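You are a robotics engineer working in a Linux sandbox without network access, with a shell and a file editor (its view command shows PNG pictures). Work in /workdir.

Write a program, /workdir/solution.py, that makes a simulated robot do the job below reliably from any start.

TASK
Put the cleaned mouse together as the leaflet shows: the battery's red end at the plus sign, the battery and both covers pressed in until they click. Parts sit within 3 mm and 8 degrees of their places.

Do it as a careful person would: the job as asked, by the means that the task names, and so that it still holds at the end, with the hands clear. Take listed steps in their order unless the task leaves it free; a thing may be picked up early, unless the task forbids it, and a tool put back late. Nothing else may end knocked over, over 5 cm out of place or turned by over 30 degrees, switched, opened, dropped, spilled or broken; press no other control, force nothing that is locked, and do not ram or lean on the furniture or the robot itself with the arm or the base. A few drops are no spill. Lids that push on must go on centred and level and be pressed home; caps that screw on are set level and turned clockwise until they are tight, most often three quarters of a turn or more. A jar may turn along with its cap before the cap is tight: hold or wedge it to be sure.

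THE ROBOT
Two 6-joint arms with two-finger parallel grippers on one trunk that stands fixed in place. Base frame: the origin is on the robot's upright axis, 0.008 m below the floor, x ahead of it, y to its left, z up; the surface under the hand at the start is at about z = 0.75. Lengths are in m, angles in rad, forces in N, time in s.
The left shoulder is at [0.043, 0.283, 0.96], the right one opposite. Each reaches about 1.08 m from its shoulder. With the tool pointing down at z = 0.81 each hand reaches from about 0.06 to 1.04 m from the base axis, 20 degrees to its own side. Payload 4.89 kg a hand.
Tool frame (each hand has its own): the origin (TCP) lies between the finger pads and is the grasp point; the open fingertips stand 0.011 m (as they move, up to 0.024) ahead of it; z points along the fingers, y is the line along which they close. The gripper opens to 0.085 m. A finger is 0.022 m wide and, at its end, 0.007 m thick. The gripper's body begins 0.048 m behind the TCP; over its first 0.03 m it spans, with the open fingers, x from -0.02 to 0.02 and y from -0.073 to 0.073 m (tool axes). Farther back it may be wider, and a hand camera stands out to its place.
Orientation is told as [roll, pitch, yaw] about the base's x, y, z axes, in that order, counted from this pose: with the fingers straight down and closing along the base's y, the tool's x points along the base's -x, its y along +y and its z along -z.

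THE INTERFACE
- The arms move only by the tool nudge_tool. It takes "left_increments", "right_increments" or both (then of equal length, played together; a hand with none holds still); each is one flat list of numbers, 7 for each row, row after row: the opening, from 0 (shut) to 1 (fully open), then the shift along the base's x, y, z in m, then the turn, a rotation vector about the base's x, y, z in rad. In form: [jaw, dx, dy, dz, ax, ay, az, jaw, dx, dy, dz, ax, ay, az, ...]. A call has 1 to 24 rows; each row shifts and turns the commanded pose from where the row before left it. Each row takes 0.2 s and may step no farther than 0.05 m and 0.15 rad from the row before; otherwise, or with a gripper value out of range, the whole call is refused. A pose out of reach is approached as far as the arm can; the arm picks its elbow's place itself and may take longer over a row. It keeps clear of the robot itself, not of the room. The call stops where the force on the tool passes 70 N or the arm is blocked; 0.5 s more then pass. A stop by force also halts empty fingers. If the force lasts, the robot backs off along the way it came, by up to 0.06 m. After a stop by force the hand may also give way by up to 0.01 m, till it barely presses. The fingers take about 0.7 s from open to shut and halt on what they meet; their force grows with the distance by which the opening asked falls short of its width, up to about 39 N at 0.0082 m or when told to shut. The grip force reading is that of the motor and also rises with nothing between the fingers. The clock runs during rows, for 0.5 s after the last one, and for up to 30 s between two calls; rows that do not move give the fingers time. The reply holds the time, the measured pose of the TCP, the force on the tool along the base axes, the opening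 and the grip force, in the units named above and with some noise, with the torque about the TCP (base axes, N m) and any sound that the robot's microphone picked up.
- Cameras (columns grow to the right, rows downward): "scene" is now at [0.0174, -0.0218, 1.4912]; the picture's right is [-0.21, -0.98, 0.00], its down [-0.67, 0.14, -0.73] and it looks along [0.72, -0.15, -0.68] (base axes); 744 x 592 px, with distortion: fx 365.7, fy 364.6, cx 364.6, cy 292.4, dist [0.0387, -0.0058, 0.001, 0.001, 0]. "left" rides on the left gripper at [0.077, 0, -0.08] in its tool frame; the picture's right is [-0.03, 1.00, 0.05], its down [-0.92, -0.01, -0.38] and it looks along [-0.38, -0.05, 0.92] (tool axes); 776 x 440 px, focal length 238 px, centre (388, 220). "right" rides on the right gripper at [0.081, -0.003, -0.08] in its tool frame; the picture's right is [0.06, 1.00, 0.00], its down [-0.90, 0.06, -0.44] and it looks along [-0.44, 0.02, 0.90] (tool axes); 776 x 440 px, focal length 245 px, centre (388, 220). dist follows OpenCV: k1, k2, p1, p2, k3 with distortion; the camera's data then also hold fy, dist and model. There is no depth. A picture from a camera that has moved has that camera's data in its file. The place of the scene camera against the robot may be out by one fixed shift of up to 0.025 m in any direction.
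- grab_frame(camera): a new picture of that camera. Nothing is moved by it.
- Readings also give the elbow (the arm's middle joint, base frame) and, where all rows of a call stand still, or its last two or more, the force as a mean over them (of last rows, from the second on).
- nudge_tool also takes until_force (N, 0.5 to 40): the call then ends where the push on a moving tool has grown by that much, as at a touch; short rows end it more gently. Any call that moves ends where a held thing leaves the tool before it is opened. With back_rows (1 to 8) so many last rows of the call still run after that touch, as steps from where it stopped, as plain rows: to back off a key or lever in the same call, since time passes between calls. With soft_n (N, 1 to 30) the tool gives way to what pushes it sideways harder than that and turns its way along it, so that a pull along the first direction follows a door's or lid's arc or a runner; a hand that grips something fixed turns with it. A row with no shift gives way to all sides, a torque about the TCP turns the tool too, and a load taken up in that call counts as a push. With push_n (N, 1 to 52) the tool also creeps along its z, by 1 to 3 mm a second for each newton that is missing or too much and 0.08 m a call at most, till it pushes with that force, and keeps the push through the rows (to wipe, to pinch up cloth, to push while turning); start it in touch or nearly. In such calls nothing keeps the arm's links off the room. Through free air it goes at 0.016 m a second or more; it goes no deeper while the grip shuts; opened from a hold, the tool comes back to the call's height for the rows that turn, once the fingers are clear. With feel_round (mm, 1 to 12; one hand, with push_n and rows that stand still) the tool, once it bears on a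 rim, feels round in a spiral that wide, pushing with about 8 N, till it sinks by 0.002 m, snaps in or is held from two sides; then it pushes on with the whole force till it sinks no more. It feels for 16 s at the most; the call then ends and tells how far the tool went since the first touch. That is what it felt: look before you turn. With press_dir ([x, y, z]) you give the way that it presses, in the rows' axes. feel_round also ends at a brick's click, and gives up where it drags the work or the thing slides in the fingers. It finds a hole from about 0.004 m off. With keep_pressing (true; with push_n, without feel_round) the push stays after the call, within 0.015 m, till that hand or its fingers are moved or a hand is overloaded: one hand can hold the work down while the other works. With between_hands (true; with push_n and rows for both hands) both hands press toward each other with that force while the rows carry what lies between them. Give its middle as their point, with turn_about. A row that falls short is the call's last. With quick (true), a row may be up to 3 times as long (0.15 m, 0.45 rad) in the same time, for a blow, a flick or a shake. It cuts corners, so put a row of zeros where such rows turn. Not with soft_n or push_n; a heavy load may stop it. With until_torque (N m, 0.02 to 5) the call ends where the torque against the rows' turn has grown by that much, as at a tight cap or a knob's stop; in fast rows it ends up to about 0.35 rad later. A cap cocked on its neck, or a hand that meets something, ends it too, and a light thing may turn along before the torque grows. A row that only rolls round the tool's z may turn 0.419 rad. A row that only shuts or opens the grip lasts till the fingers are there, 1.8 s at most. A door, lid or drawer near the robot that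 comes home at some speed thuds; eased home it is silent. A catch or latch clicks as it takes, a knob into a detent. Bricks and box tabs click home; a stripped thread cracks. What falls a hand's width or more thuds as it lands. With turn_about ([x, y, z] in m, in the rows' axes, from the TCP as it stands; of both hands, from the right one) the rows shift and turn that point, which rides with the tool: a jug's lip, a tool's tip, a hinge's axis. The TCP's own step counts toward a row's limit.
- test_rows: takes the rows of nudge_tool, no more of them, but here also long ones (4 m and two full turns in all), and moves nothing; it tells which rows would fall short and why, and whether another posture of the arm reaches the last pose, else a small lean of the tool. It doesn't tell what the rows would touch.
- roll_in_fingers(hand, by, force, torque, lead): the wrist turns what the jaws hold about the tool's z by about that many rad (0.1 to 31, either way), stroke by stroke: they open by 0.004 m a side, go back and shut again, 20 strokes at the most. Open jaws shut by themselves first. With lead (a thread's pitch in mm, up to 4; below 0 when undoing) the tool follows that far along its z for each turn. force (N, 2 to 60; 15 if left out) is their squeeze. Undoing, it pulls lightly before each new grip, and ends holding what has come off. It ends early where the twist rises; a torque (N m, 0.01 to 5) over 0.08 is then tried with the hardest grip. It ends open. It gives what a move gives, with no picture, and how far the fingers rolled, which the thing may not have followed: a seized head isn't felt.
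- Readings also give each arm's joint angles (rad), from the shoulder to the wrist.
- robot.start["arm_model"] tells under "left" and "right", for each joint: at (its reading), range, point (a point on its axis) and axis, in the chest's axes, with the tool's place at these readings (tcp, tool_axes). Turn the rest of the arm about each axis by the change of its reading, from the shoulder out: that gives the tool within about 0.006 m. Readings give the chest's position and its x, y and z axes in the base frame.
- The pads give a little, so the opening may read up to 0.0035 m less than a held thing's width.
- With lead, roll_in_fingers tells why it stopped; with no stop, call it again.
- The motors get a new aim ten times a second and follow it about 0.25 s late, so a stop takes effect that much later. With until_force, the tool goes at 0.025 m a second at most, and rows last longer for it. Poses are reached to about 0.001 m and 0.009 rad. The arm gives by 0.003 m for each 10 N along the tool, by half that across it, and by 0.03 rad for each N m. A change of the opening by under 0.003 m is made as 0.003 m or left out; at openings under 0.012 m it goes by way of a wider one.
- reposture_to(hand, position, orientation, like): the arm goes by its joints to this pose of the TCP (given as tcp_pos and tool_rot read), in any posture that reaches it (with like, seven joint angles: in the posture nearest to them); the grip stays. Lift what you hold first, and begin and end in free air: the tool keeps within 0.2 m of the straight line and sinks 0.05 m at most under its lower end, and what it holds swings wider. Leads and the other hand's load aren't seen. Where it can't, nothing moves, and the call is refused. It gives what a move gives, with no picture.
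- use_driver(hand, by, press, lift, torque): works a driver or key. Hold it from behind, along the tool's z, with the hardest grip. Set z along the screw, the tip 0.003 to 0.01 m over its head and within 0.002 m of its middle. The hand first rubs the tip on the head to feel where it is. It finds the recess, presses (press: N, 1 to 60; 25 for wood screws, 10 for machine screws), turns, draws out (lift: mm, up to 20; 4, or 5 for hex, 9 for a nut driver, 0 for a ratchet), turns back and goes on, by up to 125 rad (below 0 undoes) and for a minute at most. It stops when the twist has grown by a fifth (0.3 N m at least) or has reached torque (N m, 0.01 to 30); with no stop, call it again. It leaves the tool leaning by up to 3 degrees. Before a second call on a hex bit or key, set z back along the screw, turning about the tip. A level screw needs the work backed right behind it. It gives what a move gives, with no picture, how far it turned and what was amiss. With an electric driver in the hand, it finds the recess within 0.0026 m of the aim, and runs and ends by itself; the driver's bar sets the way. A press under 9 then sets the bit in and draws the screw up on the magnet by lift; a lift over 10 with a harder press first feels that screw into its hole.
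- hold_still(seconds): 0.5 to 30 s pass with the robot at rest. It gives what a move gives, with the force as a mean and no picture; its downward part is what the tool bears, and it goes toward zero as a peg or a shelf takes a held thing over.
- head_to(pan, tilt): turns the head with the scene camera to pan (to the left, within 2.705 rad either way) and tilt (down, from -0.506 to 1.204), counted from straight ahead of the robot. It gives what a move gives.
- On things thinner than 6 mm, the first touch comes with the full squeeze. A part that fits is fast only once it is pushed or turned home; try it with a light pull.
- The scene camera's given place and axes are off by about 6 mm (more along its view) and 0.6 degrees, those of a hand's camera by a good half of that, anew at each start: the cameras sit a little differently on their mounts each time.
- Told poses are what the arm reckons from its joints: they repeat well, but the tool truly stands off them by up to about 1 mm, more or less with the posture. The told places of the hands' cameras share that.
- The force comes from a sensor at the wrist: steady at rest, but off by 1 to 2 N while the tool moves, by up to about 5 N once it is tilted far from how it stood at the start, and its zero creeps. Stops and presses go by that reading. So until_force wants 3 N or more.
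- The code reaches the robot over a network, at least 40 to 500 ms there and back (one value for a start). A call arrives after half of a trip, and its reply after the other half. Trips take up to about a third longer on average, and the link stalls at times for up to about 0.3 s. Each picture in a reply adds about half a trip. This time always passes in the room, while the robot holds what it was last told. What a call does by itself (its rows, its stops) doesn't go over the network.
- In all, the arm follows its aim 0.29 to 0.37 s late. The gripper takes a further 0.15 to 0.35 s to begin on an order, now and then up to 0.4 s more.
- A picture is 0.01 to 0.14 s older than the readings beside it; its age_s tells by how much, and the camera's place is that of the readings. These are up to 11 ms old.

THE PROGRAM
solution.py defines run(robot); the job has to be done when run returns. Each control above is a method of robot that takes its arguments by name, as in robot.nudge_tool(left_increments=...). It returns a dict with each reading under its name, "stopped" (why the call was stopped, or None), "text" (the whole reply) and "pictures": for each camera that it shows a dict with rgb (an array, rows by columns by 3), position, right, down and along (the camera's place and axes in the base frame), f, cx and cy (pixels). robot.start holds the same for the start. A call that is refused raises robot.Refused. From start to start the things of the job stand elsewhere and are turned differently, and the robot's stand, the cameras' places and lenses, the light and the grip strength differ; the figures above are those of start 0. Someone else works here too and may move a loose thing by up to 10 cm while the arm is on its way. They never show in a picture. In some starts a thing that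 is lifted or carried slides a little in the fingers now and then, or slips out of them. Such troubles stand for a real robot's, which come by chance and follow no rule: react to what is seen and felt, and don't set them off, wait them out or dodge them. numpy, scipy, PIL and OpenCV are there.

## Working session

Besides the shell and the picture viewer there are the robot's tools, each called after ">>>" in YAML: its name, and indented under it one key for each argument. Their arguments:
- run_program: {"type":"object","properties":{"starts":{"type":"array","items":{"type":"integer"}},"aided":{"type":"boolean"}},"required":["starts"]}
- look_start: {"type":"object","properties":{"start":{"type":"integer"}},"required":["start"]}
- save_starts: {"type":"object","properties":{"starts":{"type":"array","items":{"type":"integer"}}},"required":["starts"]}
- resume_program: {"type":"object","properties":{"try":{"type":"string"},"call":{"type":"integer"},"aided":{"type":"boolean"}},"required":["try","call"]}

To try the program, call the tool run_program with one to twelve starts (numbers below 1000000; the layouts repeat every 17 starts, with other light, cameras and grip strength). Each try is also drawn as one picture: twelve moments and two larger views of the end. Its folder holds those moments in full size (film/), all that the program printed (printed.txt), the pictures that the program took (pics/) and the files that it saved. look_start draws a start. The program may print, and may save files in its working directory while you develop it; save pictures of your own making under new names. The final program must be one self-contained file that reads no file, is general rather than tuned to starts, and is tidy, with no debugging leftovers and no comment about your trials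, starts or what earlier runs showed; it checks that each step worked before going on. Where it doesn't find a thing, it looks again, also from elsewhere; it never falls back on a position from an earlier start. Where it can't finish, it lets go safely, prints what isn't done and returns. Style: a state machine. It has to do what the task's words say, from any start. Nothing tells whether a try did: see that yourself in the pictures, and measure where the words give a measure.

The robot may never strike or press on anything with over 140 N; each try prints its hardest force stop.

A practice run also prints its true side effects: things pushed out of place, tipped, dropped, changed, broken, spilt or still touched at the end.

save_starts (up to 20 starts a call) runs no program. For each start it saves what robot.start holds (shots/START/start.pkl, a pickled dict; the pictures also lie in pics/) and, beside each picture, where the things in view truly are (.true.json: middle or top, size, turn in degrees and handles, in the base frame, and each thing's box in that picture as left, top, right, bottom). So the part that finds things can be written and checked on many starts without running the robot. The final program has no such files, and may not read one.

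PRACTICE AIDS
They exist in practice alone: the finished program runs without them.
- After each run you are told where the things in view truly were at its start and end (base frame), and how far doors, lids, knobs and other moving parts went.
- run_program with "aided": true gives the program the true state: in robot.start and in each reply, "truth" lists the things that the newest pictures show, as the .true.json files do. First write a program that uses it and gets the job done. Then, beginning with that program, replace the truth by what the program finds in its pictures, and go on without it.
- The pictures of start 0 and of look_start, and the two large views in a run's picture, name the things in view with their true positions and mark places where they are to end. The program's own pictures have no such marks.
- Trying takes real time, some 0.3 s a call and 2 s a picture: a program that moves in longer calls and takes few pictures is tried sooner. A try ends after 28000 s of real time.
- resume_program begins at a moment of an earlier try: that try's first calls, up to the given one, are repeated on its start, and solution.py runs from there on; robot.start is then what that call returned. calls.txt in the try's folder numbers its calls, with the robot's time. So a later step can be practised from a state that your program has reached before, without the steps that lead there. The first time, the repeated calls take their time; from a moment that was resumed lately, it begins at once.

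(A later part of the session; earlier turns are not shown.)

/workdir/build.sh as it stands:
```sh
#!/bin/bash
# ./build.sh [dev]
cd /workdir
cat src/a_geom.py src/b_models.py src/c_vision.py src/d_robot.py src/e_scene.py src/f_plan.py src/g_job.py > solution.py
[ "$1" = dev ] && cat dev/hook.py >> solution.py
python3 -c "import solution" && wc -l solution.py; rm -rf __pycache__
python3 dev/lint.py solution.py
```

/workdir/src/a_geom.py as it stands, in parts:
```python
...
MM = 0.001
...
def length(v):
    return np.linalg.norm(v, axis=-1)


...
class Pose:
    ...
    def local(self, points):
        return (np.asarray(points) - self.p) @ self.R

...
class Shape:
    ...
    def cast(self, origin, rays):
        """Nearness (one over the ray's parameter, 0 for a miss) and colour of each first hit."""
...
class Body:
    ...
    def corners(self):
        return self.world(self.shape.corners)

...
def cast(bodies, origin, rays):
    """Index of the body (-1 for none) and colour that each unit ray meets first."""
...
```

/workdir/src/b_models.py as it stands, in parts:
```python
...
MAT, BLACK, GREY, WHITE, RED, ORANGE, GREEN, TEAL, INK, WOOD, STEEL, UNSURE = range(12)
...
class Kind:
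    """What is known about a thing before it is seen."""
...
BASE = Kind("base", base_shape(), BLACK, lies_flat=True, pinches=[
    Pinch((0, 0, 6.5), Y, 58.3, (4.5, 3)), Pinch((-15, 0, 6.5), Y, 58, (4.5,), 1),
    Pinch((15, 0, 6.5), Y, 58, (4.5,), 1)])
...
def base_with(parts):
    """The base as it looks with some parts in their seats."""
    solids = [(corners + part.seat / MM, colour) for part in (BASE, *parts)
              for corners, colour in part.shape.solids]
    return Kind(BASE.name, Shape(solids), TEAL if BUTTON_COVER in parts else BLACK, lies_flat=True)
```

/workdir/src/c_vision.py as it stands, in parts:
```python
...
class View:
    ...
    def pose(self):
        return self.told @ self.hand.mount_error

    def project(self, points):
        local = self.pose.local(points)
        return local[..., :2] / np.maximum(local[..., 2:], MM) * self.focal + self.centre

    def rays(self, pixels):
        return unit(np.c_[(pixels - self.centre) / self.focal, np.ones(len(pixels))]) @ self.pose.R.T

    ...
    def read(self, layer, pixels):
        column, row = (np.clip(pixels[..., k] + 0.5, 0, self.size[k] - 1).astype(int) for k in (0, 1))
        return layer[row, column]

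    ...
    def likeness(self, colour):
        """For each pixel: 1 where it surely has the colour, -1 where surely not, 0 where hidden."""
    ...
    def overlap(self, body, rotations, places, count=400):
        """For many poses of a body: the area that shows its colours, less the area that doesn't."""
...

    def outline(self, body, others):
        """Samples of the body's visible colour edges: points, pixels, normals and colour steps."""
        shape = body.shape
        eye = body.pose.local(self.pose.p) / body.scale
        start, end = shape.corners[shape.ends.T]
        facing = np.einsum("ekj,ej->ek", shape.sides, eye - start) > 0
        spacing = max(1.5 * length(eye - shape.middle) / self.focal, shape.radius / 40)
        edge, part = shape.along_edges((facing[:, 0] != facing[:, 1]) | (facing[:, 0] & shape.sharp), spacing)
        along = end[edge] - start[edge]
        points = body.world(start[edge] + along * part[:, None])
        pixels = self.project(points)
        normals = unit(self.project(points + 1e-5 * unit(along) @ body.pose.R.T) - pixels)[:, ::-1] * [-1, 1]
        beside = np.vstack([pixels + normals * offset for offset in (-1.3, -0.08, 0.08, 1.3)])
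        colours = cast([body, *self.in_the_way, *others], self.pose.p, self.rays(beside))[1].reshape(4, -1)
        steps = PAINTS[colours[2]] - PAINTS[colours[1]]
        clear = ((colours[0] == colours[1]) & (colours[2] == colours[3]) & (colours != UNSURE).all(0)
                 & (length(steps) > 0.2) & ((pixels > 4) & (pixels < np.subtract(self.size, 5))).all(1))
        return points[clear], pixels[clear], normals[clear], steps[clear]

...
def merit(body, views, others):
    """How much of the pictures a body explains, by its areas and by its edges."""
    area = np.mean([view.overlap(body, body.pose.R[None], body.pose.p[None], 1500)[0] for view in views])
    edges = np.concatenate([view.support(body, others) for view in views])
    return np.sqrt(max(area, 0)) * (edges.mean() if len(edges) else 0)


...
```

```bash
cd /workdir && export OMP_NUM_THREADS=1 OPENBLAS_NUM_THREADS=1 && python3 - <<'EOF'
import re
def sub(f,a,b):
    s=open(f).read(); assert s.count(a)==1,(f,a,s.count(a)); open(f,'w').write(s.replace(a,b))
sub('src/b_models.py','''              for corners, colour in part.shape.solids]
    return Kind(BASE.name''','''              for corners, colour in part.shape.solids]
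    for cover in (part for part in parts if part.colour == TEAL):
        rim = cover.shape.corners[cover.shape.corners[:, 2] == 0] * 0.96 / MM
        solids.append((np.vstack([rim + 2.9 * Z, rim + 10.1 * Z]), BLACK))  # the hollow that it hides
    return Kind(BASE.name''')
sub('src/c_vision.py','''    def outline(self, body, others):''','''    def explained(self, body, others, steps=48):
        """Like overlap, for one pose, leaving out all that the body itself or others hide."""
        pixels = np.clip(self.project(body.corners), 0, self.size)
        cell = np.ptp(pixels, axis=0) / steps
        pixels = pixels.min(0) + (np.indices((steps, steps)).reshape(2, -1).T + 0.5) * cell
        owners, colours = cast([body, *others], self.pose.p, self.rays(pixels))
        colours[owners != 0] = UNSURE
        cells = sum(self.read(self.likeness(colour), pixels[colours == colour]).sum()
                    for colour in set(colours) - {UNSURE})
        middle = self.pose.local(body.middle)
        return cells * cell.prod() * middle[2] ** 3 / length(middle) / self.focal ** 2

    def outline(self, body, others):''')
sub('src/c_vision.py','''np.mean([view.overlap(body, body.pose.R[None], body.pose.p[None], 1500)[0] for view in views])''','''np.mean([view.explained(body, others) for view in views])''')
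EOF
cat > dev/ed.py <<'EOF'
def sub(f,a,b):
    f='/workdir/src/'+f if '/' not in f else f
    s=open(f).read(); assert s.count(a)==1,(f,a,s.count(a)); open(f,'w').write(s.replace(a,b))
EOF
./build.sh dev; (python3 dev/fake.py 0 > /tmp/f0 2>&1 & python3 dev/fake.py 6 > /tmp/f6 2>&1; wait); grep -h -E "RESULT|!!!|Not done|Error" /tmp/f0 /tmp/f6; grep -E "^[A-Z]+|plan|find" /tmp/f6 | cut -c1-150 | head -60
```

```text
1802 solution.py
RESULT ['0'] OK picks 6 58s
RESULT ['6'] OK picks 7 62s
SURVEY base left #2 t=0
    find leaflet [1118.   -2.  868.] tilt 0 n 4 sup 0.92 err [-1.7 -2.3  0.1] yaw -0 (true tilt 0) 1.6s
    find base [895.  79. 735.] tilt 0 n 4 sup 0.91 err [ 3.7 -2.7 -8.6] yaw 0 (true tilt 0) 1.5s
LOCATE base left #20 t=21
    find base [892.  85. 732.] tilt 0 n 3 sup 0.95 err [  1.1   2.8 -10.9] yaw 0 (true tilt 0) 2.1s
CALIBRATE base left #26 t=28
CHOOSE base left #43 t=55
    find parts rest [911. 296. 744.] tilt 0 n 4 sup 0.97 err [ 0.1  0.  -0.2] yaw 0 (true tilt 0) 0.3s
    find palm cover [ 947. -284.  749.] tilt 1 n 4 sup 0.88 err [-2.6 -1.6 -0.5] yaw -0 (true tilt 0) 2.9s
    find button cover [ 867. -119.  749.] tilt 1 n 4 sup 0.91 err [-2.1 -1.5 -0.5] yaw -0 (true tilt 0) 2.2s
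    find circuit board [819. 196. 747.] tilt 1 n 4 sup 0.93 err [-0.1 -0.   0.1] yaw 0 (true tilt 0) 0.9s
    find scroll wheel [755. 101. 747.] tilt 0 n 4 sup 0.96 err [-0.  0. -0.] yaw -0 (true tilt 0) 0.5s
    find battery [1010.  331.  743.] tilt 1 n 4 sup 0.96 err [-0.  -0.1  0. ] yaw -1 (true tilt 0) 0.6s
    find receiver [1038.  299.  746.] tilt 2 n 3 sup 0.98 err [ 0.2  0.2 -0.4] yaw -4 (true tilt 0) 0.5s
    plan base left cost 5.8 REST w 58.2 open 78.2 tilt 0/0 tip [0. 0. 2.] goal [835.  75. 736.] 0.1s
LOCATE base left #43 t=55
    find base [891.  82. 743.] tilt 0 n 3 sup 0.98 err [-0.   0.  -0.1] yaw 0 (true tilt 0) 0.8s
    find circuit board [819. 196. 747.] tilt 0 n 2 sup 0.98 err [ 0.  -0.1  0.1] yaw 0 (true tilt 0) 0.6s
    find scroll wheel [755. 101. 747.] tilt 0 n 3 sup 0.97 err [-0.2  0.  -0.2] yaw -0 (true tilt 0) 0.4s
CHOOSE base left #49 t=59
    plan base left cost 5.8 REST w 58.2 open 78.2 tilt 0/0 tip [0. 0. 2.] goal [835.  75. 736.] 0.1s
PICK base left #49 t=59
CARRY base left #56 t=65
    plan base left cost 5.1 REST w 58.2 open 58.2 tilt 0/0 tip [-0.1 -0.   2. ] goal [835.  75. 736.] 0.0s
SET_DOWN base left #57 t=67
CHOOSE base left #61 t=70
    plan circuit board left cost 0.2 SEAT w 18.4 open 38.4 tilt 0/0 tip [ 4.   0.  11.5] goal [855.  97. 739.] 0.1s
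LOCATE circuit board left #61 t=70
    find circuit board [819. 196. 747.] tilt 0 n 3 sup 0.96 err [ 0. -0. -0.] yaw -0 (true tilt 0) 0.9s
    find parts rest [911. 296. 744.] tilt 0 n 3 sup 0.98 err [ 0.1  0.1 -0.2] yaw 0 (true tilt 0) 0.3s
    find scroll wheel [755. 101. 747.] tilt 1 n 3 sup 0.97 err [-0.  -0.  -0.1] yaw -0 (true tilt 0) 0.5s
    find base [835.  75. 743.] tilt 0 n 3 sup 0.97 err [ 0.  -0.  -0.1] yaw 0 (true tilt 0) 0.7s
CHOOSE circuit board left #67 t=75
    plan circuit board left cost 0.2 SEAT w 18.4 open 38.4 tilt 0/0 tip [ 4.   0.  11.5] goal [855.  97. 739.] 0.0s
PICK circuit board left #67 t=75
CARRY circuit board left #74 t=81
    find base [835.  75. 743.] tilt 0 n 3 sup 0.96 err [-0.  -0.  -0.2] yaw -0 (true tilt 0) 0.9s
    plan circuit board left cost 0.2 SEAT w 18.4 open 18.4 tilt 0/0 tip [ 4.1 -0.  11.6] goal [855.  97. 739.] 0.0s
INSERT circuit board left #83 t=92
PRESS circuit board left #89 t=96
CHECK circuit board left #89 t=96
    find base [835.  75. 748.] tilt 0 n 3 sup 0.95 err [-0.  -0.  -0.1] yaw 0 (true tilt 0) 1.1s
CHOOSE circuit board left #95 t=100
    plan scroll wheel left cost 0.2 SEAT w 7.0 open 27.0 tilt 1/0 tip [0.  0.  4.3] goal [858. 100. 757.] 0.2s
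LOCATE scroll wheel left #95 t=100
    find scroll wheel [755. 101. 747.] tilt 1 n 3 sup 0.95 err [ 0.  -0.  -0.1] yaw -0 (true tilt 0) 0.5s
    find parts rest [911. 296. 744.] tilt 0 n 3 sup 0.97 err [ 0.2  0.3 -0.2] yaw -0 (true tilt 0) 0.4s
    find base [835.  75. 748.] tilt 0 n 3 sup 0.96 err [ 0.  -0.  -0.1] yaw -0 (true tilt 0) 1.0s
CHOOSE scroll wheel left #101 t=106
    plan scroll wheel left cost 0.2 SEAT w 7.0 open 27.0 tilt 1/0 tip [0.  0.  4.3] goal [858. 100. 757.] 0.2s
PICK scroll wheel left #101 t=106
CARRY scroll wheel left #108 t=111
    find base [835.  75. 748.] tilt 0 n 3 sup 0.97 err [-0.  -0.  -0.2] yaw 0 (true tilt 0) 1.1s
    plan scroll wheel left cost 0.2 SEAT w 7.0 open 7.0 tilt 0/0 tip [0.  0.  4.3] goal [858. 100. 757.] 0.0s
INSERT scroll wheel left #116 t=120
PRESS scroll wheel left #122 t=124
CHECK scroll wheel left #122 t=124
    find base [835.  75. 752.] tilt 0 n 3 sup 0.97 err [ 0.   0.  -0.1] yaw 0 (true tilt 0) 1.2s
CHOOSE scroll wheel left #128 t=128
    plan battery left cost 4.4 SEAT w 14.0 open 34.0 tilt 17/15 tip [-0.6  0.  -2.4] goal [821.  54. 746.] 0.3s
```

>>> run_program:
  starts: [0,1,2,3,4,5,6,7]
  aided: true

```text
start 0: the program ran to its end; ended at 1433 s after 937 calls; force stops 0; side effects: none; picture: runs/012_start0/film.png
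truly, at the start (base frame, m): mouse base middle [0.816, -0.137, 0.757], turned 177.0 degrees; circuit board middle [0.758, 0.025, 0.76], turned -76.0 degrees; scroll wheel middle [0.942, -0.043, 0.76], turned -154.0 degrees; mouse receiver middle [0.761, -0.094, 0.76], turned -150.0 degrees; mouse battery middle [0.796, -0.054, 0.757], turned -36.0 degrees; button cover middle [0.856, -0.327, 0.763], turned -161.0 degrees; palm cover middle [0.675, -0.27, 0.763], turned 112.0 degrees; parts rest middle [0.814, 0.153, 0.757], turned -42.0 degrees
truly, at the end (base frame, m): mouse base middle [0.817, -0.139, 0.757], turned 178.0 degrees; circuit board middle [0.788, -0.139, 0.763], turned 178.0 degrees; scroll wheel middle [0.784, -0.139, 0.77], turned 177.0 degrees; mouse receiver middle [0.838, -0.155, 0.762], turned -179.0 degrees; mouse battery middle [0.84, -0.136, 0.759], turned 179.0 degrees; button cover middle [0.786, -0.138, 0.772], turned 178.0 degrees; palm cover middle [0.818, -0.268, 0.763], turned 120.0 degrees

start 1: the program ran to its end; ended at 1120 s after 670 calls; force stops 0; side effects: none; picture: runs/012_start1/film.png
truly, at the start (base frame, m): mouse base middle [0.876, 0.162, 0.742], turned 31.0 degrees; circuit board middle [0.735, 0.556, 0.745], turned 137.0 degrees; scroll wheel middle [0.644, 0.385, 0.745], turned 14.0 degrees; mouse receiver middle [0.954, 0.447, 0.745], turned -9.0 degrees; mouse battery middle [0.785, 0.288, 0.741], turned 68.0 degrees; button cover middle [0.845, -0.105, 0.748], turned 109.0 degrees; palm cover middle [0.731, -0.083, 0.748], turned 162.0 degrees; parts rest middle [0.759, 0.391, 0.742], turned 74.0 degrees
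truly, at the end (base frame, m): mouse base middle [0.888, 0.168, 0.742], turned 32.0 degrees; circuit board middle [0.913, 0.184, 0.748], turned 32.0 degrees; scroll wheel middle [0.916, 0.186, 0.756], turned 32.0 degrees; button cover middle [0.915, 0.185, 0.759], turned 33.0 degrees; palm cover middle [0.865, 0.153, 0.758], turned 32.0 degrees; parts rest middle [0.759, 0.391, 0.742], turned 74.0 degrees

start 2: the program ran to its end; ended at 830 s after 446 calls; force stops 0; side effects: none; picture: runs/012_start2/film.png
truly, at the start (base frame, m): mouse base middle [0.859, -0.245, 0.752], turned -172.0 degrees; circuit board middle [0.933, 0.088, 0.756], turned 133.0 degrees; scroll wheel middle [0.88, -0.08, 0.756], turned -20.0 degrees; mouse receiver middle [0.745, -0.123, 0.755], turned -137.0 degrees; mouse battery middle [0.901, -0.152, 0.752], turned -57.0 degrees; button cover middle [0.923, -0.531, 0.759], turned -17.0 degrees; palm cover middle [0.757, -0.38, 0.759], turned -85.0 degrees; parts rest middle [0.831, 0.111, 0.753], turned -102.0 degrees
truly, at the end (base frame, m): mouse base middle [0.862, -0.246, 0.752], turned -170.0 degrees; circuit board middle [0.832, -0.251, 0.759], turned -170.0 degrees; scroll wheel middle [0.828, -0.252, 0.767], turned 10.0 degrees; mouse battery middle [0.885, -0.238, 0.755], turned -170.0 degrees; button cover middle [0.829, -0.252, 0.769], turned -170.0 degrees; palm cover middle [0.888, -0.241, 0.769], turned -170.0 degrees

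start 3: the program ran to its end; ended at 684 s after 352 calls; force stops 0; side effects: none; picture: runs/012_start3/film.png
truly, at the start (base frame, m): mouse base middle [0.74, 0.116, 0.745], turned 41.0 degrees; circuit board middle [0.743, 0.449, 0.763], turned -25.0 degrees; scroll wheel middle [0.859, 0.141, 0.749], turned -43.0 degrees; mouse receiver middle [0.894, 0.086, 0.748], turned -132.0 degrees; mouse battery middle [0.737, 0.307, 0.757], turned -123.0 degrees; button cover middle [0.774, -0.093, 0.752], turned -133.0 degrees; palm cover middle [0.982, -0.234, 0.752], turned 94.0 degrees; parts rest middle [0.748, 0.371, 0.746], turned -46.0 degrees
truly, at the end (base frame, m): mouse base middle [0.743, 0.116, 0.745], turned 39.0 degrees; circuit board middle [0.768, 0.136, 0.752], turned 41.0 degrees; scroll wheel middle [0.772, 0.139, 0.76], turned 41.0 degrees; mouse receiver middle [0.713, 0.113, 0.752], turned -141.0 degrees; mouse battery middle [0.726, 0.096, 0.748], turned 39.0 degrees; button cover middle [0.77, 0.138, 0.763], turned 39.0 degrees; palm cover middle [0.722, 0.099, 0.763], turned 39.0 degrees; parts rest middle [0.748, 0.371, 0.746], turned -46.0 degrees

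start 4: the program ran to its end; ended at 727 s after 425 calls; force stops 0; side effects: none; picture: runs/012_start4/film.png
truly, at the start (base frame, m): mouse base middle [0.9, -0.166, 0.742], turned 161.0 degrees; circuit board middle [0.745, 0.218, 0.746], turned -122.0 degrees; scroll wheel middle [0.699, -0.096, 0.746], turned 55.0 degrees; mouse receiver middle [0.865, 0.214, 0.745], turned -134.0 degrees; mouse battery middle [0.733, 0.017, 0.759], turned 35.0 degrees; button cover middle [0.934, -0.347, 0.749], turned 48.0 degrees; palm cover middle [0.669, -0.223, 0.749], turned -130.0 degrees; parts rest middle [0.751, 0.061, 0.743], turned -71.0 degrees
truly, at the end (base frame, m): mouse base middle [0.783, -0.148, 0.742], turned 165.0 degrees; circuit board middle [0.753, -0.14, 0.749], turned 165.0 degrees; scroll wheel middle [0.748, -0.138, 0.757], turned -14.0 degrees; mouse receiver middle [0.802, -0.171, 0.749], turned 165.0 degrees; mouse battery middle [0.809, -0.151, 0.745], turned 165.0 degrees; button cover middle [0.75, -0.139, 0.761], turned 165.0 degrees; palm cover middle [0.81, -0.156, 0.76], turned 165.0 degrees

start 5: the program ran to its end; ended at 583 s after 307 calls; force stops 0; side effects: none; picture: runs/012_start5/film.png
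truly, at the start (base frame, m): mouse base middle [0.675, -0.018, 0.746], turned -68.0 degrees; circuit board middle [0.897, 0.263, 0.75], turned 52.0 degrees; scroll wheel middle [0.805, -0.015, 0.75], turned -15.0 degrees; mouse receiver middle [0.711, 0.076, 0.749], turned -26.0 degrees; mouse battery middle [0.89, -0.043, 0.746], turned -120.0 degrees; button cover middle [0.808, -0.289, 0.752], turned 17.0 degrees; palm cover middle [0.752, -0.106, 0.753], turned 43.0 degrees; parts rest middle [0.796, 0.173, 0.747], turned -71.0 degrees
truly, at the end (base frame, m): mouse base middle [0.675, -0.018, 0.746], turned -69.0 degrees; circuit board middle [0.685, -0.044, 0.752], turned -69.0 degrees; scroll wheel middle [0.687, -0.047, 0.76], turned -68.0 degrees; mouse battery middle [0.663, 0.002, 0.749], turned -68.0 degrees; button cover middle [0.685, -0.045, 0.761], turned -68.0 degrees; palm cover middle [0.666, 0.005, 0.762], turned -69.0 degrees

start 6: the program ran to its end; ended at 646 s after 336 calls; force stops 0; side effects: none; picture: runs/012_start6/film.png
truly, at the start (base frame, m): mouse base middle [0.891, 0.082, 0.743], turned 48.0 degrees; circuit board middle [0.819, 0.196, 0.746], turned 161.0 degrees; scroll wheel middle [0.755, 0.101, 0.747], turned 170.0 degrees; mouse battery middle [1.01, 0.331, 0.743], turned 137.0 degrees; button cover middle [0.869, -0.118, 0.749], turned -38.0 degrees; palm cover middle [0.95, -0.282, 0.75], turned 60.0 degrees
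truly, at the end (base frame, m): mouse base middle [0.832, 0.073, 0.743], turned 47.0 degrees; circuit board middle [0.853, 0.095, 0.749], turned 47.0 degrees; scroll wheel middle [0.856, 0.097, 0.757], turned -132.0 degrees; mouse receiver middle [0.805, 0.066, 0.749], turned -133.0 degrees; mouse battery middle [0.819, 0.052, 0.746], turned 47.0 degrees; button cover middle [0.854, 0.096, 0.759], turned 47.0 degrees; palm cover middle [0.815, 0.053, 0.76], turned 48.0 degrees

start 7: the program ran to its end; ended at 805 s after 507 calls; force stops 0; side effects: none; picture: runs/012_start7/film.png
truly, at the start (base frame, m): mouse base middle [0.746, -0.079, 0.747], turned 147.0 degrees; circuit board middle [0.693, 0.216, 0.768], turned 109.0 degrees; scroll wheel middle [0.77, 0.028, 0.751], turned -67.0 degrees; mouse receiver middle [0.743, 0.094, 0.75], turned 167.0 degrees; mouse battery middle [0.916, 0.114, 0.747], turned -24.0 degrees; button cover middle [0.908, -0.309, 0.754], turned 57.0 degrees; palm cover middle [0.818, -0.205, 0.754], turned -90.0 degrees; parts rest middle [0.656, 0.252, 0.748], turned -98.0 degrees
truly, at the end (base frame, m): mouse base middle [0.732, -0.063, 0.747], turned 146.0 degrees; circuit board middle [0.705, -0.045, 0.754], turned 146.0 degrees; scroll wheel middle [0.701, -0.042, 0.762], turned 146.0 degrees; mouse receiver middle [0.743, -0.092, 0.753], turned 146.0 degrees; mouse battery middle [0.757, -0.075, 0.75], turned 146.0 degrees; button cover middle [0.703, -0.044, 0.766], turned 146.0 degrees; palm cover middle [0.756, -0.079, 0.765], turned 146.0 degrees
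```

```bash
cd /workdir && cat > dev/brief.py <<'EOF'
import sys,re,glob
AB={'circuit board':'brd','scroll wheel':'whl','battery':'bat','receiver':'rcv','button cover':'BTN','palm cover':'PLM','base':'base'}
SS={'SURVEY':'SURVEY','LOCATE':'l','CALIBRATE':'CAL','CHOOSE':'','PICK':'P','CARRY':'c','SET_DOWN':'DOWN','INSERT':'I','PRESS':'p','CHECK':'k','RECOVER':'RECOVER','GIVE_UP':'GIVEUP','FINISH':'FIN'}
for d in sorted(sum((glob.glob(a) for a in sys.argv[1:]),[]),key=lambda d:[int(x) for x in re.findall(r'\d+',d)]):
    import os
    f=d+'/printed.txt' if os.path.isdir(d) else d
    out=[];last=None
    for l in open(f):
        m=re.match(r'([A-Z_]+) (.*) (left|right) #(\d+)',l)
        if m and m[1]!='CHOOSE':
            k=AB[m[2]]+'/'+m[3][0].upper()
            if k!=last: out.append(' | '+k+':'); last=k
            out.append(' '+SS[m[1]])
        elif 'MOVED' in l: out.append('(mv)')
        elif 'GONE' in l: out.append('(GONE)')
        elif 'heard' in l: out.append('('+l.split('heard:')[1].strip()[:12]+')')
        elif '!!!' in l: out.append('(!!!)')
        elif re.match(r'Not done|The mouse|Traceback|\w+Error|RESULT',l): out.append('  => '+l.strip())
    print(d.split('/')[-1],''.join(out)); print()
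EOF
python3 dev/brief.py 'runs/012*'
```

```text
012_start0  | base/L: SURVEY | base/R: l CAL | brd/R: l P c I p k | whl/R: l P c I c I c I c DOWN l P c I c I c I c DOWN l P c I c I c I c DOWN l P c I c I c I c DOWN l P c I c I c I c DOWN l P c I c I c I c DOWN l P c I p k | bat/R: l P c I p(snap) k | rcv/R: l P c I p k | BTN/R: l P c DOWN l P c I p(snap) k | PLM/R: l P c DOWN l P c DOWN l P c DOWN l P c DOWN l P c DOWN l P c DOWN l P c DOWN l P c DOWN l P c DOWN l P c DOWN l P c DOWN l P c DOWN l GIVEUP FIN  => Not done: palm cover not in place.

012_start1  | base/L: SURVEY l CAL | brd/L: l P c I p k | whl/L: l P c RECOVER(GONE) l P c I p k | bat/L: l P c DOWN l P c I p(snap) k | rcv/L: l P c I p k | BTN/R: l CAL l P c RECOVER(GONE) | BTN/L: l SURVEY SURVEY SURVEY SURVEY SURVEY | BTN/R: l | BTN/L: l P c I p(snap) k | PLM/L: l P c I c DOWN l P c I(pop)(snap) c DOWN l P c I(pop)(snap) c DOWN l P c I(pop) c DOWN l P c I(mv) c I p(snap) k FIN  => The mouse is put together.

012_start2  | base/L: SURVEY | base/R: l CAL | brd/R: l P c RECOVER(GONE) l P c I p k | whl/R: l P c I p k | bat/R: l P c I p(snap) k | rcv/R: l P c I p k | BTN/R: l P c DOWN l P c I p(snap) k | PLM/R: l P c I c DOWN l P c I(pop)(snap)(pop)(snap) p(pop)(mv) k(snap) l P c DOWN l P c I p(snap) k FIN  => The mouse is put together.

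012_start3  | base/L: SURVEY l CAL | brd/L: l P c I p k | whl/L: l P c RECOVER(GONE) | whl/R: l CAL | whl/L: l P c I p k | bat/L: l P c I p(snap) k | rcv/L: l P c I p k | BTN/L: l P c I p(snap) k | PLM/R: l P c DOWN l P c I p(snap) k FIN  => The mouse is put together.

012_start4  | base/L: SURVEY | base/R: l CAL l P c DOWN | brd/R: l P c I p k | whl/R: l P c I p k | bat/R: l P c I p(snap) k | rcv/L: l CAL l P c I p | rcv/R: k | BTN/R: l P c I p(snap) k | PLM/R: l P c I c DOWN l P c I(pop) c DOWN l P c I(mv) c I p(snap) k FIN  => The mouse is put together.

012_start5  | base/L: SURVEY | base/R: l CAL | brd/L: l CAL l P c I p k | whl/L: l P c I p k | bat/R: l P c I p(snap) k | rcv/R: l P c I p k | BTN/R: l P c I p(snap) k | PLM/R: l P c I p(snap) k FIN  => The mouse is put together.

012_start6  | base/L: SURVEY l CAL l P c DOWN | brd/L: l P c I p k | whl/L: l P c I p k | bat/L: l P c I p(mv) k l p(snap) k | rcv/L: l P c I p k | BTN/L: l P c I p(snap) k | PLM/R: l CAL l P c I p(snap) k FIN  => The mouse is put together.

012_start7  | base/L: SURVEY | base/R: l CAL | brd/R: l P c I p k | whl/R: l P c I p k | bat/L: l CAL l P c RECOVER(GONE) l P c I p(snap) k | rcv/L: l P c I p k | BTN/R: l P c I p(snap) k | PLM/R: l P c I(pop)(snap) c DOWN l P c I c DOWN l P c I(pop) c DOWN l P c I c DOWN l P c I(mv) c I p(snap) k FIN  => The mouse is put together.
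```

```bash
cd /workdir && grep -n "" runs/012_start0/printed.txt | sed -n 14,75p | cut -c1-200; echo ...; awk '/PICK button cover/{f=1} f' runs/012_start0/printed.txt | grep -v "^      #.*|  *$" | head -60 | cut -c1-200
```

```text
14:    find battery [797. -54. 756.] tilt 2 n 4 sup 0.65 err [ 0.5  0.1 -0.8] yaw 0 (true tilt 0) 1.3s
15:    find receiver [761. -94. 759.] tilt 1 n 4 sup 0.82 err [ 0.3 -0.3 -1.5] yaw 1 (true tilt 0) 1.6s
16:    plan circuit board right cost 0.2 SEAT w 17.4 open 37.4 tilt 1/0 tip [ 3.8  0.  10.9] goal [ 787. -136.  752.] 0.1s
17:LOCATE circuit board right #44 t=83
18:    find circuit board [758.  25. 760.] tilt 1 n 3 sup 0.86 err [-0.2  0.2 -0.3] yaw -0 (true tilt 0) 1.0s
19:    find parts rest [814. 154. 757.] tilt 0 n 2 sup 0.83 err [ 0.1  1.1 -0.5] yaw 0 (true tilt 180) 0.4s
20:CHOOSE circuit board right #53 t=119
21:    plan circuit board right cost 0.2 SEAT w 17.4 open 37.4 tilt 1/0 tip [ 3.8  0.  10.9] goal [ 787. -136.  752.] 0.0s
22:PICK circuit board right #53 t=119
23:    load sup 0.69 d [-0.2  0.4 -0.3  0.5  2.6 -1.1] gap 17.3 err [-0.8  0.5 -0.1] yaw -0 (true tilt 0)
24:CARRY circuit board right #60 t=130
25:    find base [ 815. -137.  756.] tilt 0 n 3 sup 0.82 err [-0.6 -0.2 -0.7] yaw 0 (true tilt 0) 1.1s
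26:    load sup 0.73 d [-0.1 -0.1  0.1  0.7  2.3  0.2] gap 17.3 err [-0.  -0.1  0.5] yaw -0 (true tilt 1)
27:    plan circuit board right cost 0.3 SEAT w 17.3 open 17.3 tilt 0/0 tip [ 4.5  0.3 10.4] goal [ 787. -136.  752.] 0.0s
28:INSERT circuit board right #70 t=152
29:    load sup 0.60 d [ 0.   0.   0.1  0.3 -0.8 -1.5] gap 17.3 err [ 0.1 -0.   0.2] yaw 0 (true tilt 0)
30:      #74 [ 782.8 -136.   787. ] F [0.3 0.1 0.4] gap 17.3 stopped in row 17 (right hand): the force on the tool change | 
31:    height 0.1
32:PRESS circuit board right #76 t=160
33:CHECK circuit board right #76 t=160
34:    find base [ 815. -138.  761.] tilt 0 n 3 sup 0.79 err [-0.7 -0.8 -0.5] yaw -0 (true tilt 0) 1.0s
35:    inspect circuit board sup 0.81 [0.1 0.1 0.5] ang 0.6 seat err [-0.  -0.7 -0.4] yaw 1 (true tilt 0)
36:CHOOSE circuit board right #82 t=168
37:    plan scroll wheel right cost 1.3 SEAT w 6.6 open 26.6 tilt 23/0 tip [0.  0.  4.1] goal [ 783. -137.  770.] 0.2s
38:LOCATE scroll wheel right #82 t=168
39:    find scroll wheel [942. -44. 761.] tilt 1 n 3 sup 0.70 err [ 0.  -0.8  0.6] yaw -0 (true tilt 0) 0.7s
40:    find base [ 815. -138.  761.] tilt 0 n 2 sup 0.76 err [-0.7 -1.1 -0.7] yaw -0 (true tilt 0) 0.6s
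41:    find battery [796. -54. 757.] tilt 1 n 3 sup 0.74 err [ 0.4 -0.1 -0.2] yaw -0 (true tilt 0) 0.6s
42:CHOOSE scroll wheel right #88 t=177
43:    plan scroll wheel right cost 1.0 SEAT w 6.6 open 26.6 tilt 17/0 tip [0.  0.  4.1] goal [ 783. -137.  770.] 0.2s
44:PICK scroll wheel right #88 t=177
45:    load sup 0.76 d [-0.   0.6 -0.1 -0.1 -0.   1.2] gap 5.6 err [-0.6  0.2  0.8] yaw -0 (true tilt 2)
46:CARRY scroll wheel right #95 t=192
47:    find base [ 815. -138.  761.] tilt 0 n 3 sup 0.78 err [-0.6 -0.6 -0.7] yaw -0 (true tilt 0) 1.7s
48:    load sup 0.73 d [-0.   0.2 -0.  -0.1  0.   0.4] gap 5.6 err [-0.4  0.   1. ] yaw -0 (true tilt 17)
49:    plan scroll wheel right cost 0.4 SEAT w 5.6 open 5.6 tilt 0/0 tip [-0.1  0.7  3.6] goal [ 783. -136.  770.] 0.0s
50:INSERT scroll wheel right #104 t=209
51:    load sup 0.60 d [0.  0.3 0.1 0.1 0.  0.4] gap 5.6 err [-0.1  0.6  0. ] yaw -0 (true tilt 17)
52:      #108 [ 783.  -137.4  801.3] F [0.2 0.8 0.5] gap 5.6 stopped in row 10 (right hand): the force on the tool change | 
53:    height 3.9
54:    load sup 0.54 d [ 0.  -0.1  0.2  0.   0.  -0.5] gap 5.6 err [0.3 0.8 0.7] yaw -0 (true tilt 17)
55:CARRY scroll wheel right #110 t=215
56:    find base [ 815. -138.  761.] tilt 0 n 3 sup 0.81 err [-0.7 -0.5 -0.6] yaw -0 (true tilt 0) 1.7s
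57:    load sup 0.73 d [-0.  -0.2 -0.1  0.1 -0.  -0.3] gap 5.6 err [ 0.1 -0.1  0.1] yaw -1 (true tilt 17)
58:    plan scroll wheel right cost 0.3 SEAT w 5.6 open 5.6 tilt 0/0 tip [-0.1  0.7  3.8] goal [ 783. -136.  770.] 0.0s
59:INSERT scroll wheel right #118 t=229
60:    load sup 0.46 d [ 0.   0.1  0.1  0.   0.  -0. ] gap 5.6 err [-0.1  1.   0.6] yaw 0 (true tilt 17)
61:      #122 [ 782.7 -137.   801.3] F [-0.1  0.9  0.3] gap 5.6 stopped in row 10 (right hand): the force on the tool change | 
62:    height 3.5
63:    load sup 0.51 d [ 0.  -0.1  0.1  0.1 -0.  -0.4] gap 5.6 err [0.2 0.7 0.6] yaw -0 (true tilt 17)
64:CARRY scroll wheel right #124 t=235
65:    find base [ 815. -138.  761.] tilt 0 n 3 sup 0.79 err [-0.1 -0.6 -0.8] yaw 1 (true tilt 0) 1.5s
66:    load sup 0.65 d [-0.  -0.1 -0.2  0.  -0.  -0.2] gap 5.6 err [ 0.8 -0.7  0.2] yaw -0 (true tilt 17)
67:    plan scroll wheel right cost 0.3 SEAT w 5.6 open 5.6 tilt 0/0 tip [-0.1  0.6  3.8] goal [ 783. -136.  770.] 0.0s
68:INSERT scroll wheel right #132 t=248
69:    load sup 0.53 d [0.  0.1 0.1 0.  0.  0. ] gap 5.6 err [0.1 0.7 0.3] yaw -0 (true tilt 17)
70:      #136 [ 783.7 -137.5  801. ] F [-0.1  0.3  0.6] gap 5.6 stopped in row 9 (right hand): the force on the tool changed | 
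71:    height 3.3
72:    load sup 0.55 d [ 0.  -0.   0.1  0.   0.  -0.2] gap 5.6 err [0.5 0.5 0.1] yaw -0 (true tilt 17)
73:CARRY scroll wheel right #138 t=254
74:    plan scroll wheel right cost 5.0 REST w 5.6 open 5.6 tilt 0/0 tip [-0.1  0.7  4.1] goal [ 790. -240.  760.] 0.0s
75:SET_DOWN scroll wheel right #139 t=256
...
PICK button cover right #569 t=905
    load sup 0.51 d [-0.3 -0.1  0.2  0.4  2.2 -2. ] gap 51.7 err [ 0.7 -0.1 -0.6] yaw 1 (true tilt 0)
CARRY button cover right #576 t=916
    find base [ 816. -139.  765.] tilt 0 n 3 sup 0.73 err [-0.2 -0.3 -0.3] yaw -0 (true tilt 0) 1.3s
    load sup 0.50 d [-0.2  0.   0.4 -0.4 -0.2  0.5] gap 51.7 err [-0.1 -1.  -1.1] yaw 1 (true tilt 0)
    plan button cover right cost 5.1 REST w 51.7 open 51.7 tilt 0/0 tip [14.1 -0.1  1.2] goal [ 820. -296.  750.] 0.0s
SET_DOWN button cover right #584 t=928
    load sup 0.48 d [-0.2  0.3  0.3  1.3 -0.9  3.5] gap 51.7 err [ 0.1 -0.5 -0.8] yaw 1 (true tilt 0)
CHOOSE button cover right #588 t=935
    plan button cover right cost 0.9 SEAT w 54.3 open 74.3 tilt 0/0 tip [14.2  0.   1.2] goal [ 816. -139.  759.] 0.1s
LOCATE button cover right #588 t=935
    find button cover [ 805. -269.  762.] tilt 1 n 3 sup 0.93 err [-0.3 -0.  -0.9] yaw 0 (true tilt 0) 1.5s
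CHOOSE button cover right #594 t=941
    plan button cover right cost 0.9 SEAT w 54.3 open 74.3 tilt 1/0 tip [14.2  0.   1.2] goal [ 816. -139.  759.] 0.0s
PICK button cover right #594 t=941
    load sup 0.44 d [-0.3  0.1  0.7  0.   0.2 -0.4] gap 51.7 err [-0.   0.2 -0.5] yaw -1 (true tilt 0)
CARRY button cover right #601 t=952
    find base [ 815. -139.  765.] tilt 0 n 3 sup 0.75 err [-0.6 -0.2 -0.6] yaw -0 (true tilt 0) 1.3s
    load sup 0.43 d [-0.2  0.1  0.3  0.  -0.5 -0.4] gap 51.7 err [ 0.9 -0.7 -1. ] yaw -1 (true tilt 0)
    plan button cover right cost 1.3 SEAT w 51.7 open 51.7 tilt 0/0 tip [14.8  0.2  2. ] goal [ 815. -139.  759.] 0.0s
INSERT button cover right #609 t=965
    load sup 0.78 d [ 0.4  0.3 -1.2 -0.9 -0.8 -0.8] gap 54.7 err [-0.3  0.2 -1. ] yaw -0 (true tilt 0)
    height 1.1
PRESS button cover right #615 t=973
      #622 [ 778.9 -137.6  801.5] F [-6.6  0.7 27.5] gap 16.4  | heard: snap
    height -2.0
CHECK button cover right #624 t=987
    find base [ 816. -139.  767.] tilt 0 n 3 sup 0.73 err [-0.6 -0.4 -0.2] yaw 0 (true tilt 0) 2.0s
    inspect button cover sup 0.89 [-0.1 -0.   0.2] ang 0.5 seat err [ 0.2 -0.6  0.1] yaw 0 (true tilt 0)
CHOOSE button cover right #630 t=996
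    plan palm cover right cost 0.8 SEAT w 54.3 open 74.3 tilt 1/0 tip [-7.6  0.   1.2] goal [ 816. -139.  759.] 0.1s
LOCATE palm cover right #630 t=996
    find palm cover [ 675. -270.  763.] tilt 1 n 3 sup 0.81 err [-0.3  0.3 -0.3] yaw 0 (true tilt 0) 1.4s
CHOOSE palm cover right #636 t=1004
    plan palm cover right cost 0.7 SEAT w 54.3 open 74.3 tilt 1/0 tip [-7.6  0.   1.2] goal [ 816. -139.  759.] 0.0s
PICK palm cover right #636 t=1004
    load sup 0.89 d [ -3.2   0.6   3.9   1.  -44.   -5.2] gap 52.4 err [ 1.7 -1.8 -3.3] yaw 0 (true tilt 0)
CARRY palm cover right #643 t=1015
    find base [ 816. -140.  767.] tilt 0 n 3 sup 0.74 err [-0.6 -0.5 -0.3] yaw 0 (true tilt 0) 1.5s
    load sup 0.93 d [-0.1  0.  -0.   0.2  0.3 -1.4] gap 52.4 err [ 1.8 -2.  -3.5] yaw 0 (true tilt 1)
    plan palm cover right cost 5.2 REST w 52.4 open 52.4 tilt 0/3 tip [-4.7  0.6  5.2] goal [ 808. -249.  750.] 0.0s
SET_DOWN palm cover right #651 t=1026
    load sup 0.89 d [ 0.  -0.   0.1  0.2 -2.1 -0.1] gap 52.4 err [ 1.7 -1.9 -3.3] yaw 0 (true tilt 2)
CHOOSE palm cover right #655 t=1034
    plan palm cover right cost 1.8 SEAT w 54.3 open 74.3 tilt 0/0 tip [-7.6  0.   2.8] goal [ 816. -140.  759.] 0.0s
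LOCATE palm cover right #655 t=1034
    find palm cover [ 818. -268.  763.] tilt 1 n 3 sup 0.86 err [-0.1  0.3 -0.3] yaw 0 (true tilt 0) 0.7s
CHOOSE palm cover right #661 t=1040
    plan palm cover right cost 0.7 SEAT w 54.3 open 74.3 tilt 1/0 tip [-7.6  0.   1.2] goal [ 816. -140.  759.] 0.0s
PICK palm cover right #661 t=1040
    load sup 0.91 d [ -3.4   0.7   4.1  -1.8 -52.8  -1.4] gap 52.4 err [ 2.3 -1.9 -3.8] yaw 0 (true tilt 0)
CARRY palm cover right #668 t=1050
    find base [ 816. -140.  767.] tilt 0 n 3 sup 0.77 err [-0.7 -0.7 -0.6] yaw 0 (true tilt 0) 1.5s
    load sup 0.90 d [-0.1  0.1 -0.  -1.6  0.4  0.6] gap 52.4 err [ 1.9 -2.2 -3.2] yaw 0 (true tilt 1)
    plan palm cover right cost 10.2 REST w 52.4 open 52.4 tilt 0/3 tip [-4.4  0.7  5.3] goal [ 808. -249.  750.] 0.0s
SET_DOWN palm cover right #676 t=1061
    load sup 0.88 d [ 0.  -0.   0.1 -1.2 -1.5  0.1] gap 52.4 err [ 2.3 -1.9 -3.7] yaw 0 (true tilt 3)
CHOOSE palm cover right #680 t=1068
    plan palm cover right cost 1.8 SEAT w 54.3 open 74.3 tilt 0/0 tip [-7.6  0.   2.8] goal [ 816. -140.  759.] 0.0s
LOCATE palm cover right #680 t=1068
```

```bash
cd /workdir && ls runs/012_start0 | head; ls runs/012_start0/pics | head -5; du -sh runs; df -h /workdir | tail -1; for n in 1 2 4; do echo "=== $n"; awk '/PICK palm cover/{f=1} f' runs/012_start$n/printed.txt | grep -v "^      #.*|  *$" | grep -v -E "^(CHOOSE|LOCATE|CARRY)|find (base|palm|parts)" | head -32 | cut -c1-170; done
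```

```text
calls.txt
film
film.png
log.pkl
pics
printed.txt
solution.py
000_left.json
000_left.png
000_right.json
000_right.png
000_scene.json
2.5G	runs
/dev/vda        252G  4.1G   78G   6% /
=== 1
PICK palm cover left #454 t=815
    load sup 0.94 d [ -1.9   0.2   2.4  -1.  -33.7   1.1] gap 56.2 err [ 0.8  0.2 -2.4] yaw -0 (true tilt 0)
    load sup 0.95 d [-0.  -0.   0.  -0.6  1.2  0.5] gap 56.2 err [-1.4 -0.6 -2.7] yaw -0 (true tilt 0)
    plan palm cover left cost 0.6 SEAT w 56.2 open 56.2 tilt 0/2 tip [-6.2  0.2  3.6] goal [878. 163. 744.] 0.0s
INSERT palm cover left #469 t=840
    load sup 0.99 d [  2.7  -0.   -5.    0.2 100.7  -2.2] gap 58.5 err [0.6 0.2 0.1] yaw 0 (true tilt 5)
    height 12.4
    load sup 0.70 d [  5.8  -0.  -10.7   0.8 252.1   0.9] gap 58.5 err [6.5 3.9 3.5] yaw 0 (true tilt 19)
    load sup 0.97 d [ -4.9  -0.    0.1   0.3 155.9  -1.1] gap 58.5 err [0.6 0.6 0.1] yaw 0 (true tilt 26)
    plan palm cover none 0.0s
SET_DOWN palm cover left #486 t=861
    load sup 0.95 d [  0.    0.    0.1   0.6 -49.1  -1.5] gap 58.5 err [-1.   0.7  0.6] yaw -0 (true tilt 24)
    plan palm cover left cost 4.7 SEAT w 57.9 open 77.9 tilt 17/7 tip [-8.5  0.   1.3] goal [878. 162. 744.] 0.1s
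    plan palm cover left cost 0.8 SEAT w 57.9 open 77.9 tilt 1/0 tip [-8.1  0.   1.3] goal [878. 162. 744.] 0.0s
PICK palm cover left #496 t=872
    load sup 0.94 d [ -1.8   0.2   2.8  -1.4 -42.9   2.4] gap 56.2 err [ 1.3 -0.6 -2.1] yaw 0 (true tilt 0)
    load sup 0.94 d [-0.   0.   0.  -1.   0.6  1. ] gap 56.2 err [-1.3 -0.7 -2.7] yaw -1 (true tilt 1)
    plan palm cover left cost 0.5 SEAT w 56.2 open 56.2 tilt 0/3 tip [-6.8  0.2  3.9] goal [878. 162. 744.] 0.0s
INSERT palm cover left #511 t=898
    load sup 0.98 d [  3.    0.   -5.    0.1 127.9  -0.8] gap 58.5 err [ 1.2  0.5 -0. ] yaw 0 (true tilt 7)
      #517 [871.3 157.  771.9] F [-0.1  0.3  0.3] gap 58.5 stopped in row 4 (left hand): the force on the tool changed  | heard: pop
    height 8.6
      #518 [871.1 156.9 796.1] F [-0.3  0.3 -0.7] gap 58.5  | heard: snap
    load sup 0.93 d [  1.   -0.1 -13.3   2.4 331.9  -3.4] gap 58.5 err [0.6 0.8 0.6] yaw 0 (true tilt 19)
    load sup 0.94 d [-0.1 -0.  -0.   2.2  2.1 -1.2] gap 58.5 err [1.  0.6 0.6] yaw 0 (true tilt 23)
    plan palm cover none 0.0s
SET_DOWN palm cover left #528 t=919
    load sup 0.93 d [-0.1  0.  -0.   1.1 -0.2 -1.6] gap 58.5 err [-0.7  0.6  0. ] yaw 0 (true tilt 24)
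    plan palm cover left cost 5.1 SEAT w 57.9 open 77.9 tilt 17/8 tip [-8.5  0.   1.3] goal [878. 162. 744.] 0.1s
    plan palm cover left cost 0.8 SEAT w 57.9 open 77.9 tilt 0/0 tip [-8.1  0.   1.3] goal [878. 162. 744.] 0.0s
PICK palm cover left #538 t=929
    load sup 0.93 d [ -2.    0.2   2.9  -0.3 -41.7  -0.7] gap 56.2 err [ 1.6 -0.4 -1.7] yaw -0 (true tilt 0)
=== 2
PICK palm cover right #280 t=524
    load sup 0.79 d [ -2.9  -0.5   3.1   0.1 -30.5   0. ] gap 56.5 err [-0.1  1.7 -1.5] yaw 0 (true tilt 0)
    load sup 0.79 d [-0.  -0.1  0.  -0.2  1.5 -1.3] gap 56.5 err [ 0.2  1.8 -2.1] yaw 0 (true tilt 0)
    plan palm cover right cost 1.0 SEAT w 56.5 open 56.5 tilt 0/2 tip [-5.5 -0.6  4.3] goal [ 859. -245.  756.] 0.0s
INSERT palm cover right #295 t=553
    load sup 0.79 d [  3.3   0.2  -5.1   0.7 162.8   4.6] gap 58.0 err [-0.2 -0.1  0.2] yaw -0 (true tilt 8)
    height 7.8
    load sup 0.79 d [ -0.5   0.2 -14.8  -2.2 355.2   5.7] gap 58.3 err [-0.2  0.   0.9] yaw -1 (true tilt 21)
    load sup 0.92 d [ 0.   0.  -0.  -3.   5.7  4.3] gap 58.3 err [-0.3  0.4  1.1] yaw -1 (true tilt 28)
    plan palm cover none 0.0s
SET_DOWN palm cover right #313 t=582
    load sup 0.76 d [ 0.1  0.1 -0.1 -0.1  0.6 -1.1] gap 58.0 err [ 0.8 -0.4  0.5] yaw -1 (true tilt 28)
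    plan palm cover right cost 2.1 SEAT w 58.0 open 78.0 tilt 29/0 tip [-8.1  0.   1.3] goal [ 857. -246.  756.] 0.0s
    plan palm cover right cost 0.7 SEAT w 58.0 open 78.0 tilt 1/0 tip [-8.1  0.   1.3] goal [ 858. -246.  756.] 0.0s
PICK palm cover right #323 t=594
    load sup 0.77 d [ -2.7  -0.5   2.7   1.7 -25.2  -4.3] gap 56.5 err [ 0.3  1.2 -1.4] yaw 0 (true tilt 0)
    load sup 0.92 d [-0.  -0.1  0.1  1.8  1.2 -1.5] gap 56.5 err [-0.5 -1.4 -1.4] yaw 0 (true tilt 1)
    plan palm cover right cost 1.7 SEAT w 56.5 open 56.5 tilt 0/2 tip [-5.2 -0.6  4.5] goal [ 857. -246.  756.] 0.0s
INSERT palm cover right #339 t=629
    load sup 0.82 d [ 2.8  0.2 -4.5  0.8 99.2  4.4] gap 58.0 err [0.1 0.4 0.3] yaw 0 (true tilt 5)
      #342 [ 864.1 -244.3  789.5] F [ 0.4  0.4 13.5] gap 58.3  | heard: pop
      #343 [ 864.3 -244.4  789.4] F [-2.4  1.  20. ] gap 58.3  | heard: snap
      #345 [ 862.9 -245.1  779.4] F [0.6 0.4 1.9] gap 58.0 stopped in row 8 (right hand): the force on the tool changed | heard: pop
    height 3.3
      #346 [ 862.2 -244.8  778.1] F [0.7 0.1 0.6] gap 61.6  | heard: snap
PRESS palm cover right #347 t=640
      #348 [ 889.5 -240.9  822.6] F [-3.1 -1.3 10.2] gap 0.0  | heard: pop
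    MOVED base
CHECK palm cover right #349 t=642
      #350 [ 917.2 -202.6  818.7] F [ 0.1 -0.2  0.1] gap 85.3  | heard: snap
    inspect palm cover sup 0.17 [0.6 0.4 1.4] ang 1.5 seat err [-1.9 -0.4 -9.4] yaw 0 (true tilt 17)
    plan palm cover right cost 1.8 SEAT w 58.0 open 78.0 tilt 0/0 tip [-8.1  0.   1.3] goal [ 862. -246.  756.] 0.1s
=== 4
PICK palm cover right #286 t=521
    load sup 0.89 d [ -1.8  -0.5   3.    0.6 -41.5   1.7] gap 59.5 err [ 0.7  1.6 -3.9] yaw -0 (true tilt 0)
    load sup 0.95 d [-0.  -0.  -0.   0.1  0.7 -0.3] gap 59.5 err [ 0.7 -0.  -3.9] yaw -0 (true tilt 0)
    plan palm cover right cost 0.3 SEAT w 59.5 open 59.5 tilt 1/2 tip [-6.9 -0.5  4.1] goal [ 805. -153.  744.] 0.0s
INSERT palm cover right #301 t=548
    load sup 0.96 d [  2.5   0.2  -4.5   0.4 152.9   2.4] gap 61.5 err [-0.9  0.  -1.8] yaw -0 (true tilt 8)
    height 7.0
    load sup 0.93 d [  0.1   0.  -15.4  -0.6 338.2   0.2] gap 61.5 err [-1.6  0.9 -1.3] yaw 0 (true tilt 19)
    load sup 0.94 d [-0.1 -0.  -0.  -0.5  1.8 -0. ] gap 61.5 err [-1.2  0.6 -1.8] yaw 0 (true tilt 25)
    plan palm cover none 0.0s
SET_DOWN palm cover right #318 t=570
    load sup 0.90 d [ 0.   0.   0.1 -0.4 -0.6 -1. ] gap 61.5 err [-0.6 -0.  -1. ] yaw 0 (true tilt 26)
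    plan palm cover right cost 2.0 SEAT w 61.2 open 81.2 tilt 27/0 tip [-8.5  0.   1.4] goal [ 804. -152.  744.] 0.2s
    plan palm cover right cost 0.7 SEAT w 61.2 open 81.2 tilt 2/0 tip [-8.5  0.   1.4] goal [ 804. -152.  744.] 0.0s
PICK palm cover right #328 t=581
    load sup 0.82 d [ -1.8  -0.5   2.1   3.  -16.2  -1.9] gap 59.5 err [ 0.8  0.3 -3.1] yaw 1 (true tilt 0)
    load sup 0.95 d [ 0.8 -0.  -0.3  2.3 70.7  0.5] gap 59.5 err [ 0.2  0.5 -3.7] yaw 1 (true tilt 5)
    plan palm cover right cost 0.4 SEAT w 59.5 open 59.5 tilt 0/3 tip [-8.4 -0.5  4.4] goal [ 804. -152.  744.] 0.0s
INSERT palm cover right #343 t=608
    load sup 0.94 d [  2.4   0.2  -5.1   2.1 235.4   1.3] gap 61.5 err [-1.4  0.9 -1.9] yaw 0 (true tilt 13)
      #346 [ 809.9 -151.8  777.3] F [ 1.4  1.  14.4] gap 61.5  | heard: pop
    height 6.8
    load sup 0.38 d [-8.4  0.5 -5.1 -1.5  3.8  2.8] gap 61.5 err [ 3.9 -0.6  1. ] yaw 0 (true tilt 15)
    load sup 0.94 d [  6.8  -0.4  -7.   -1.3 305.2   4.7] gap 61.5 err [-0.5 -0.1 -1.9] yaw -1 (true tilt 34)
    plan palm cover none 0.0s
SET_DOWN palm cover right #360 t=629
    load sup 0.91 d [   0.5   -0.     0.6   -1.4 -160.7   -0.5] gap 61.5 err [-0.5  0.3 -0.5] yaw -0 (true tilt 24)
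    plan palm cover right cost 1.9 SEAT w 61.2 open 81.2 tilt 25/0 tip [-8.5  0.   1.4] goal [ 804. -153.  744.] 0.3s
    plan palm cover right cost 0.7 SEAT w 61.2 open 81.2 tilt 0/1 tip [-8.5  0.   1.4] goal [ 803. -154.  745.] 0.0s
PICK palm cover right #370 t=642
    load sup 0.86 d [ -1.6  -0.5   2.1   1.  -17.8  -3.3] gap 59.5 err [ 0.8  1.3 -3.5] yaw -0 (true tilt 0)
    load sup 0.96 d [-0.  -0.  -0.   0.9 -0.9 -0.3] gap 59.5 err [ 0.6 -0.2 -4.1] yaw -0 (true tilt 1)
```

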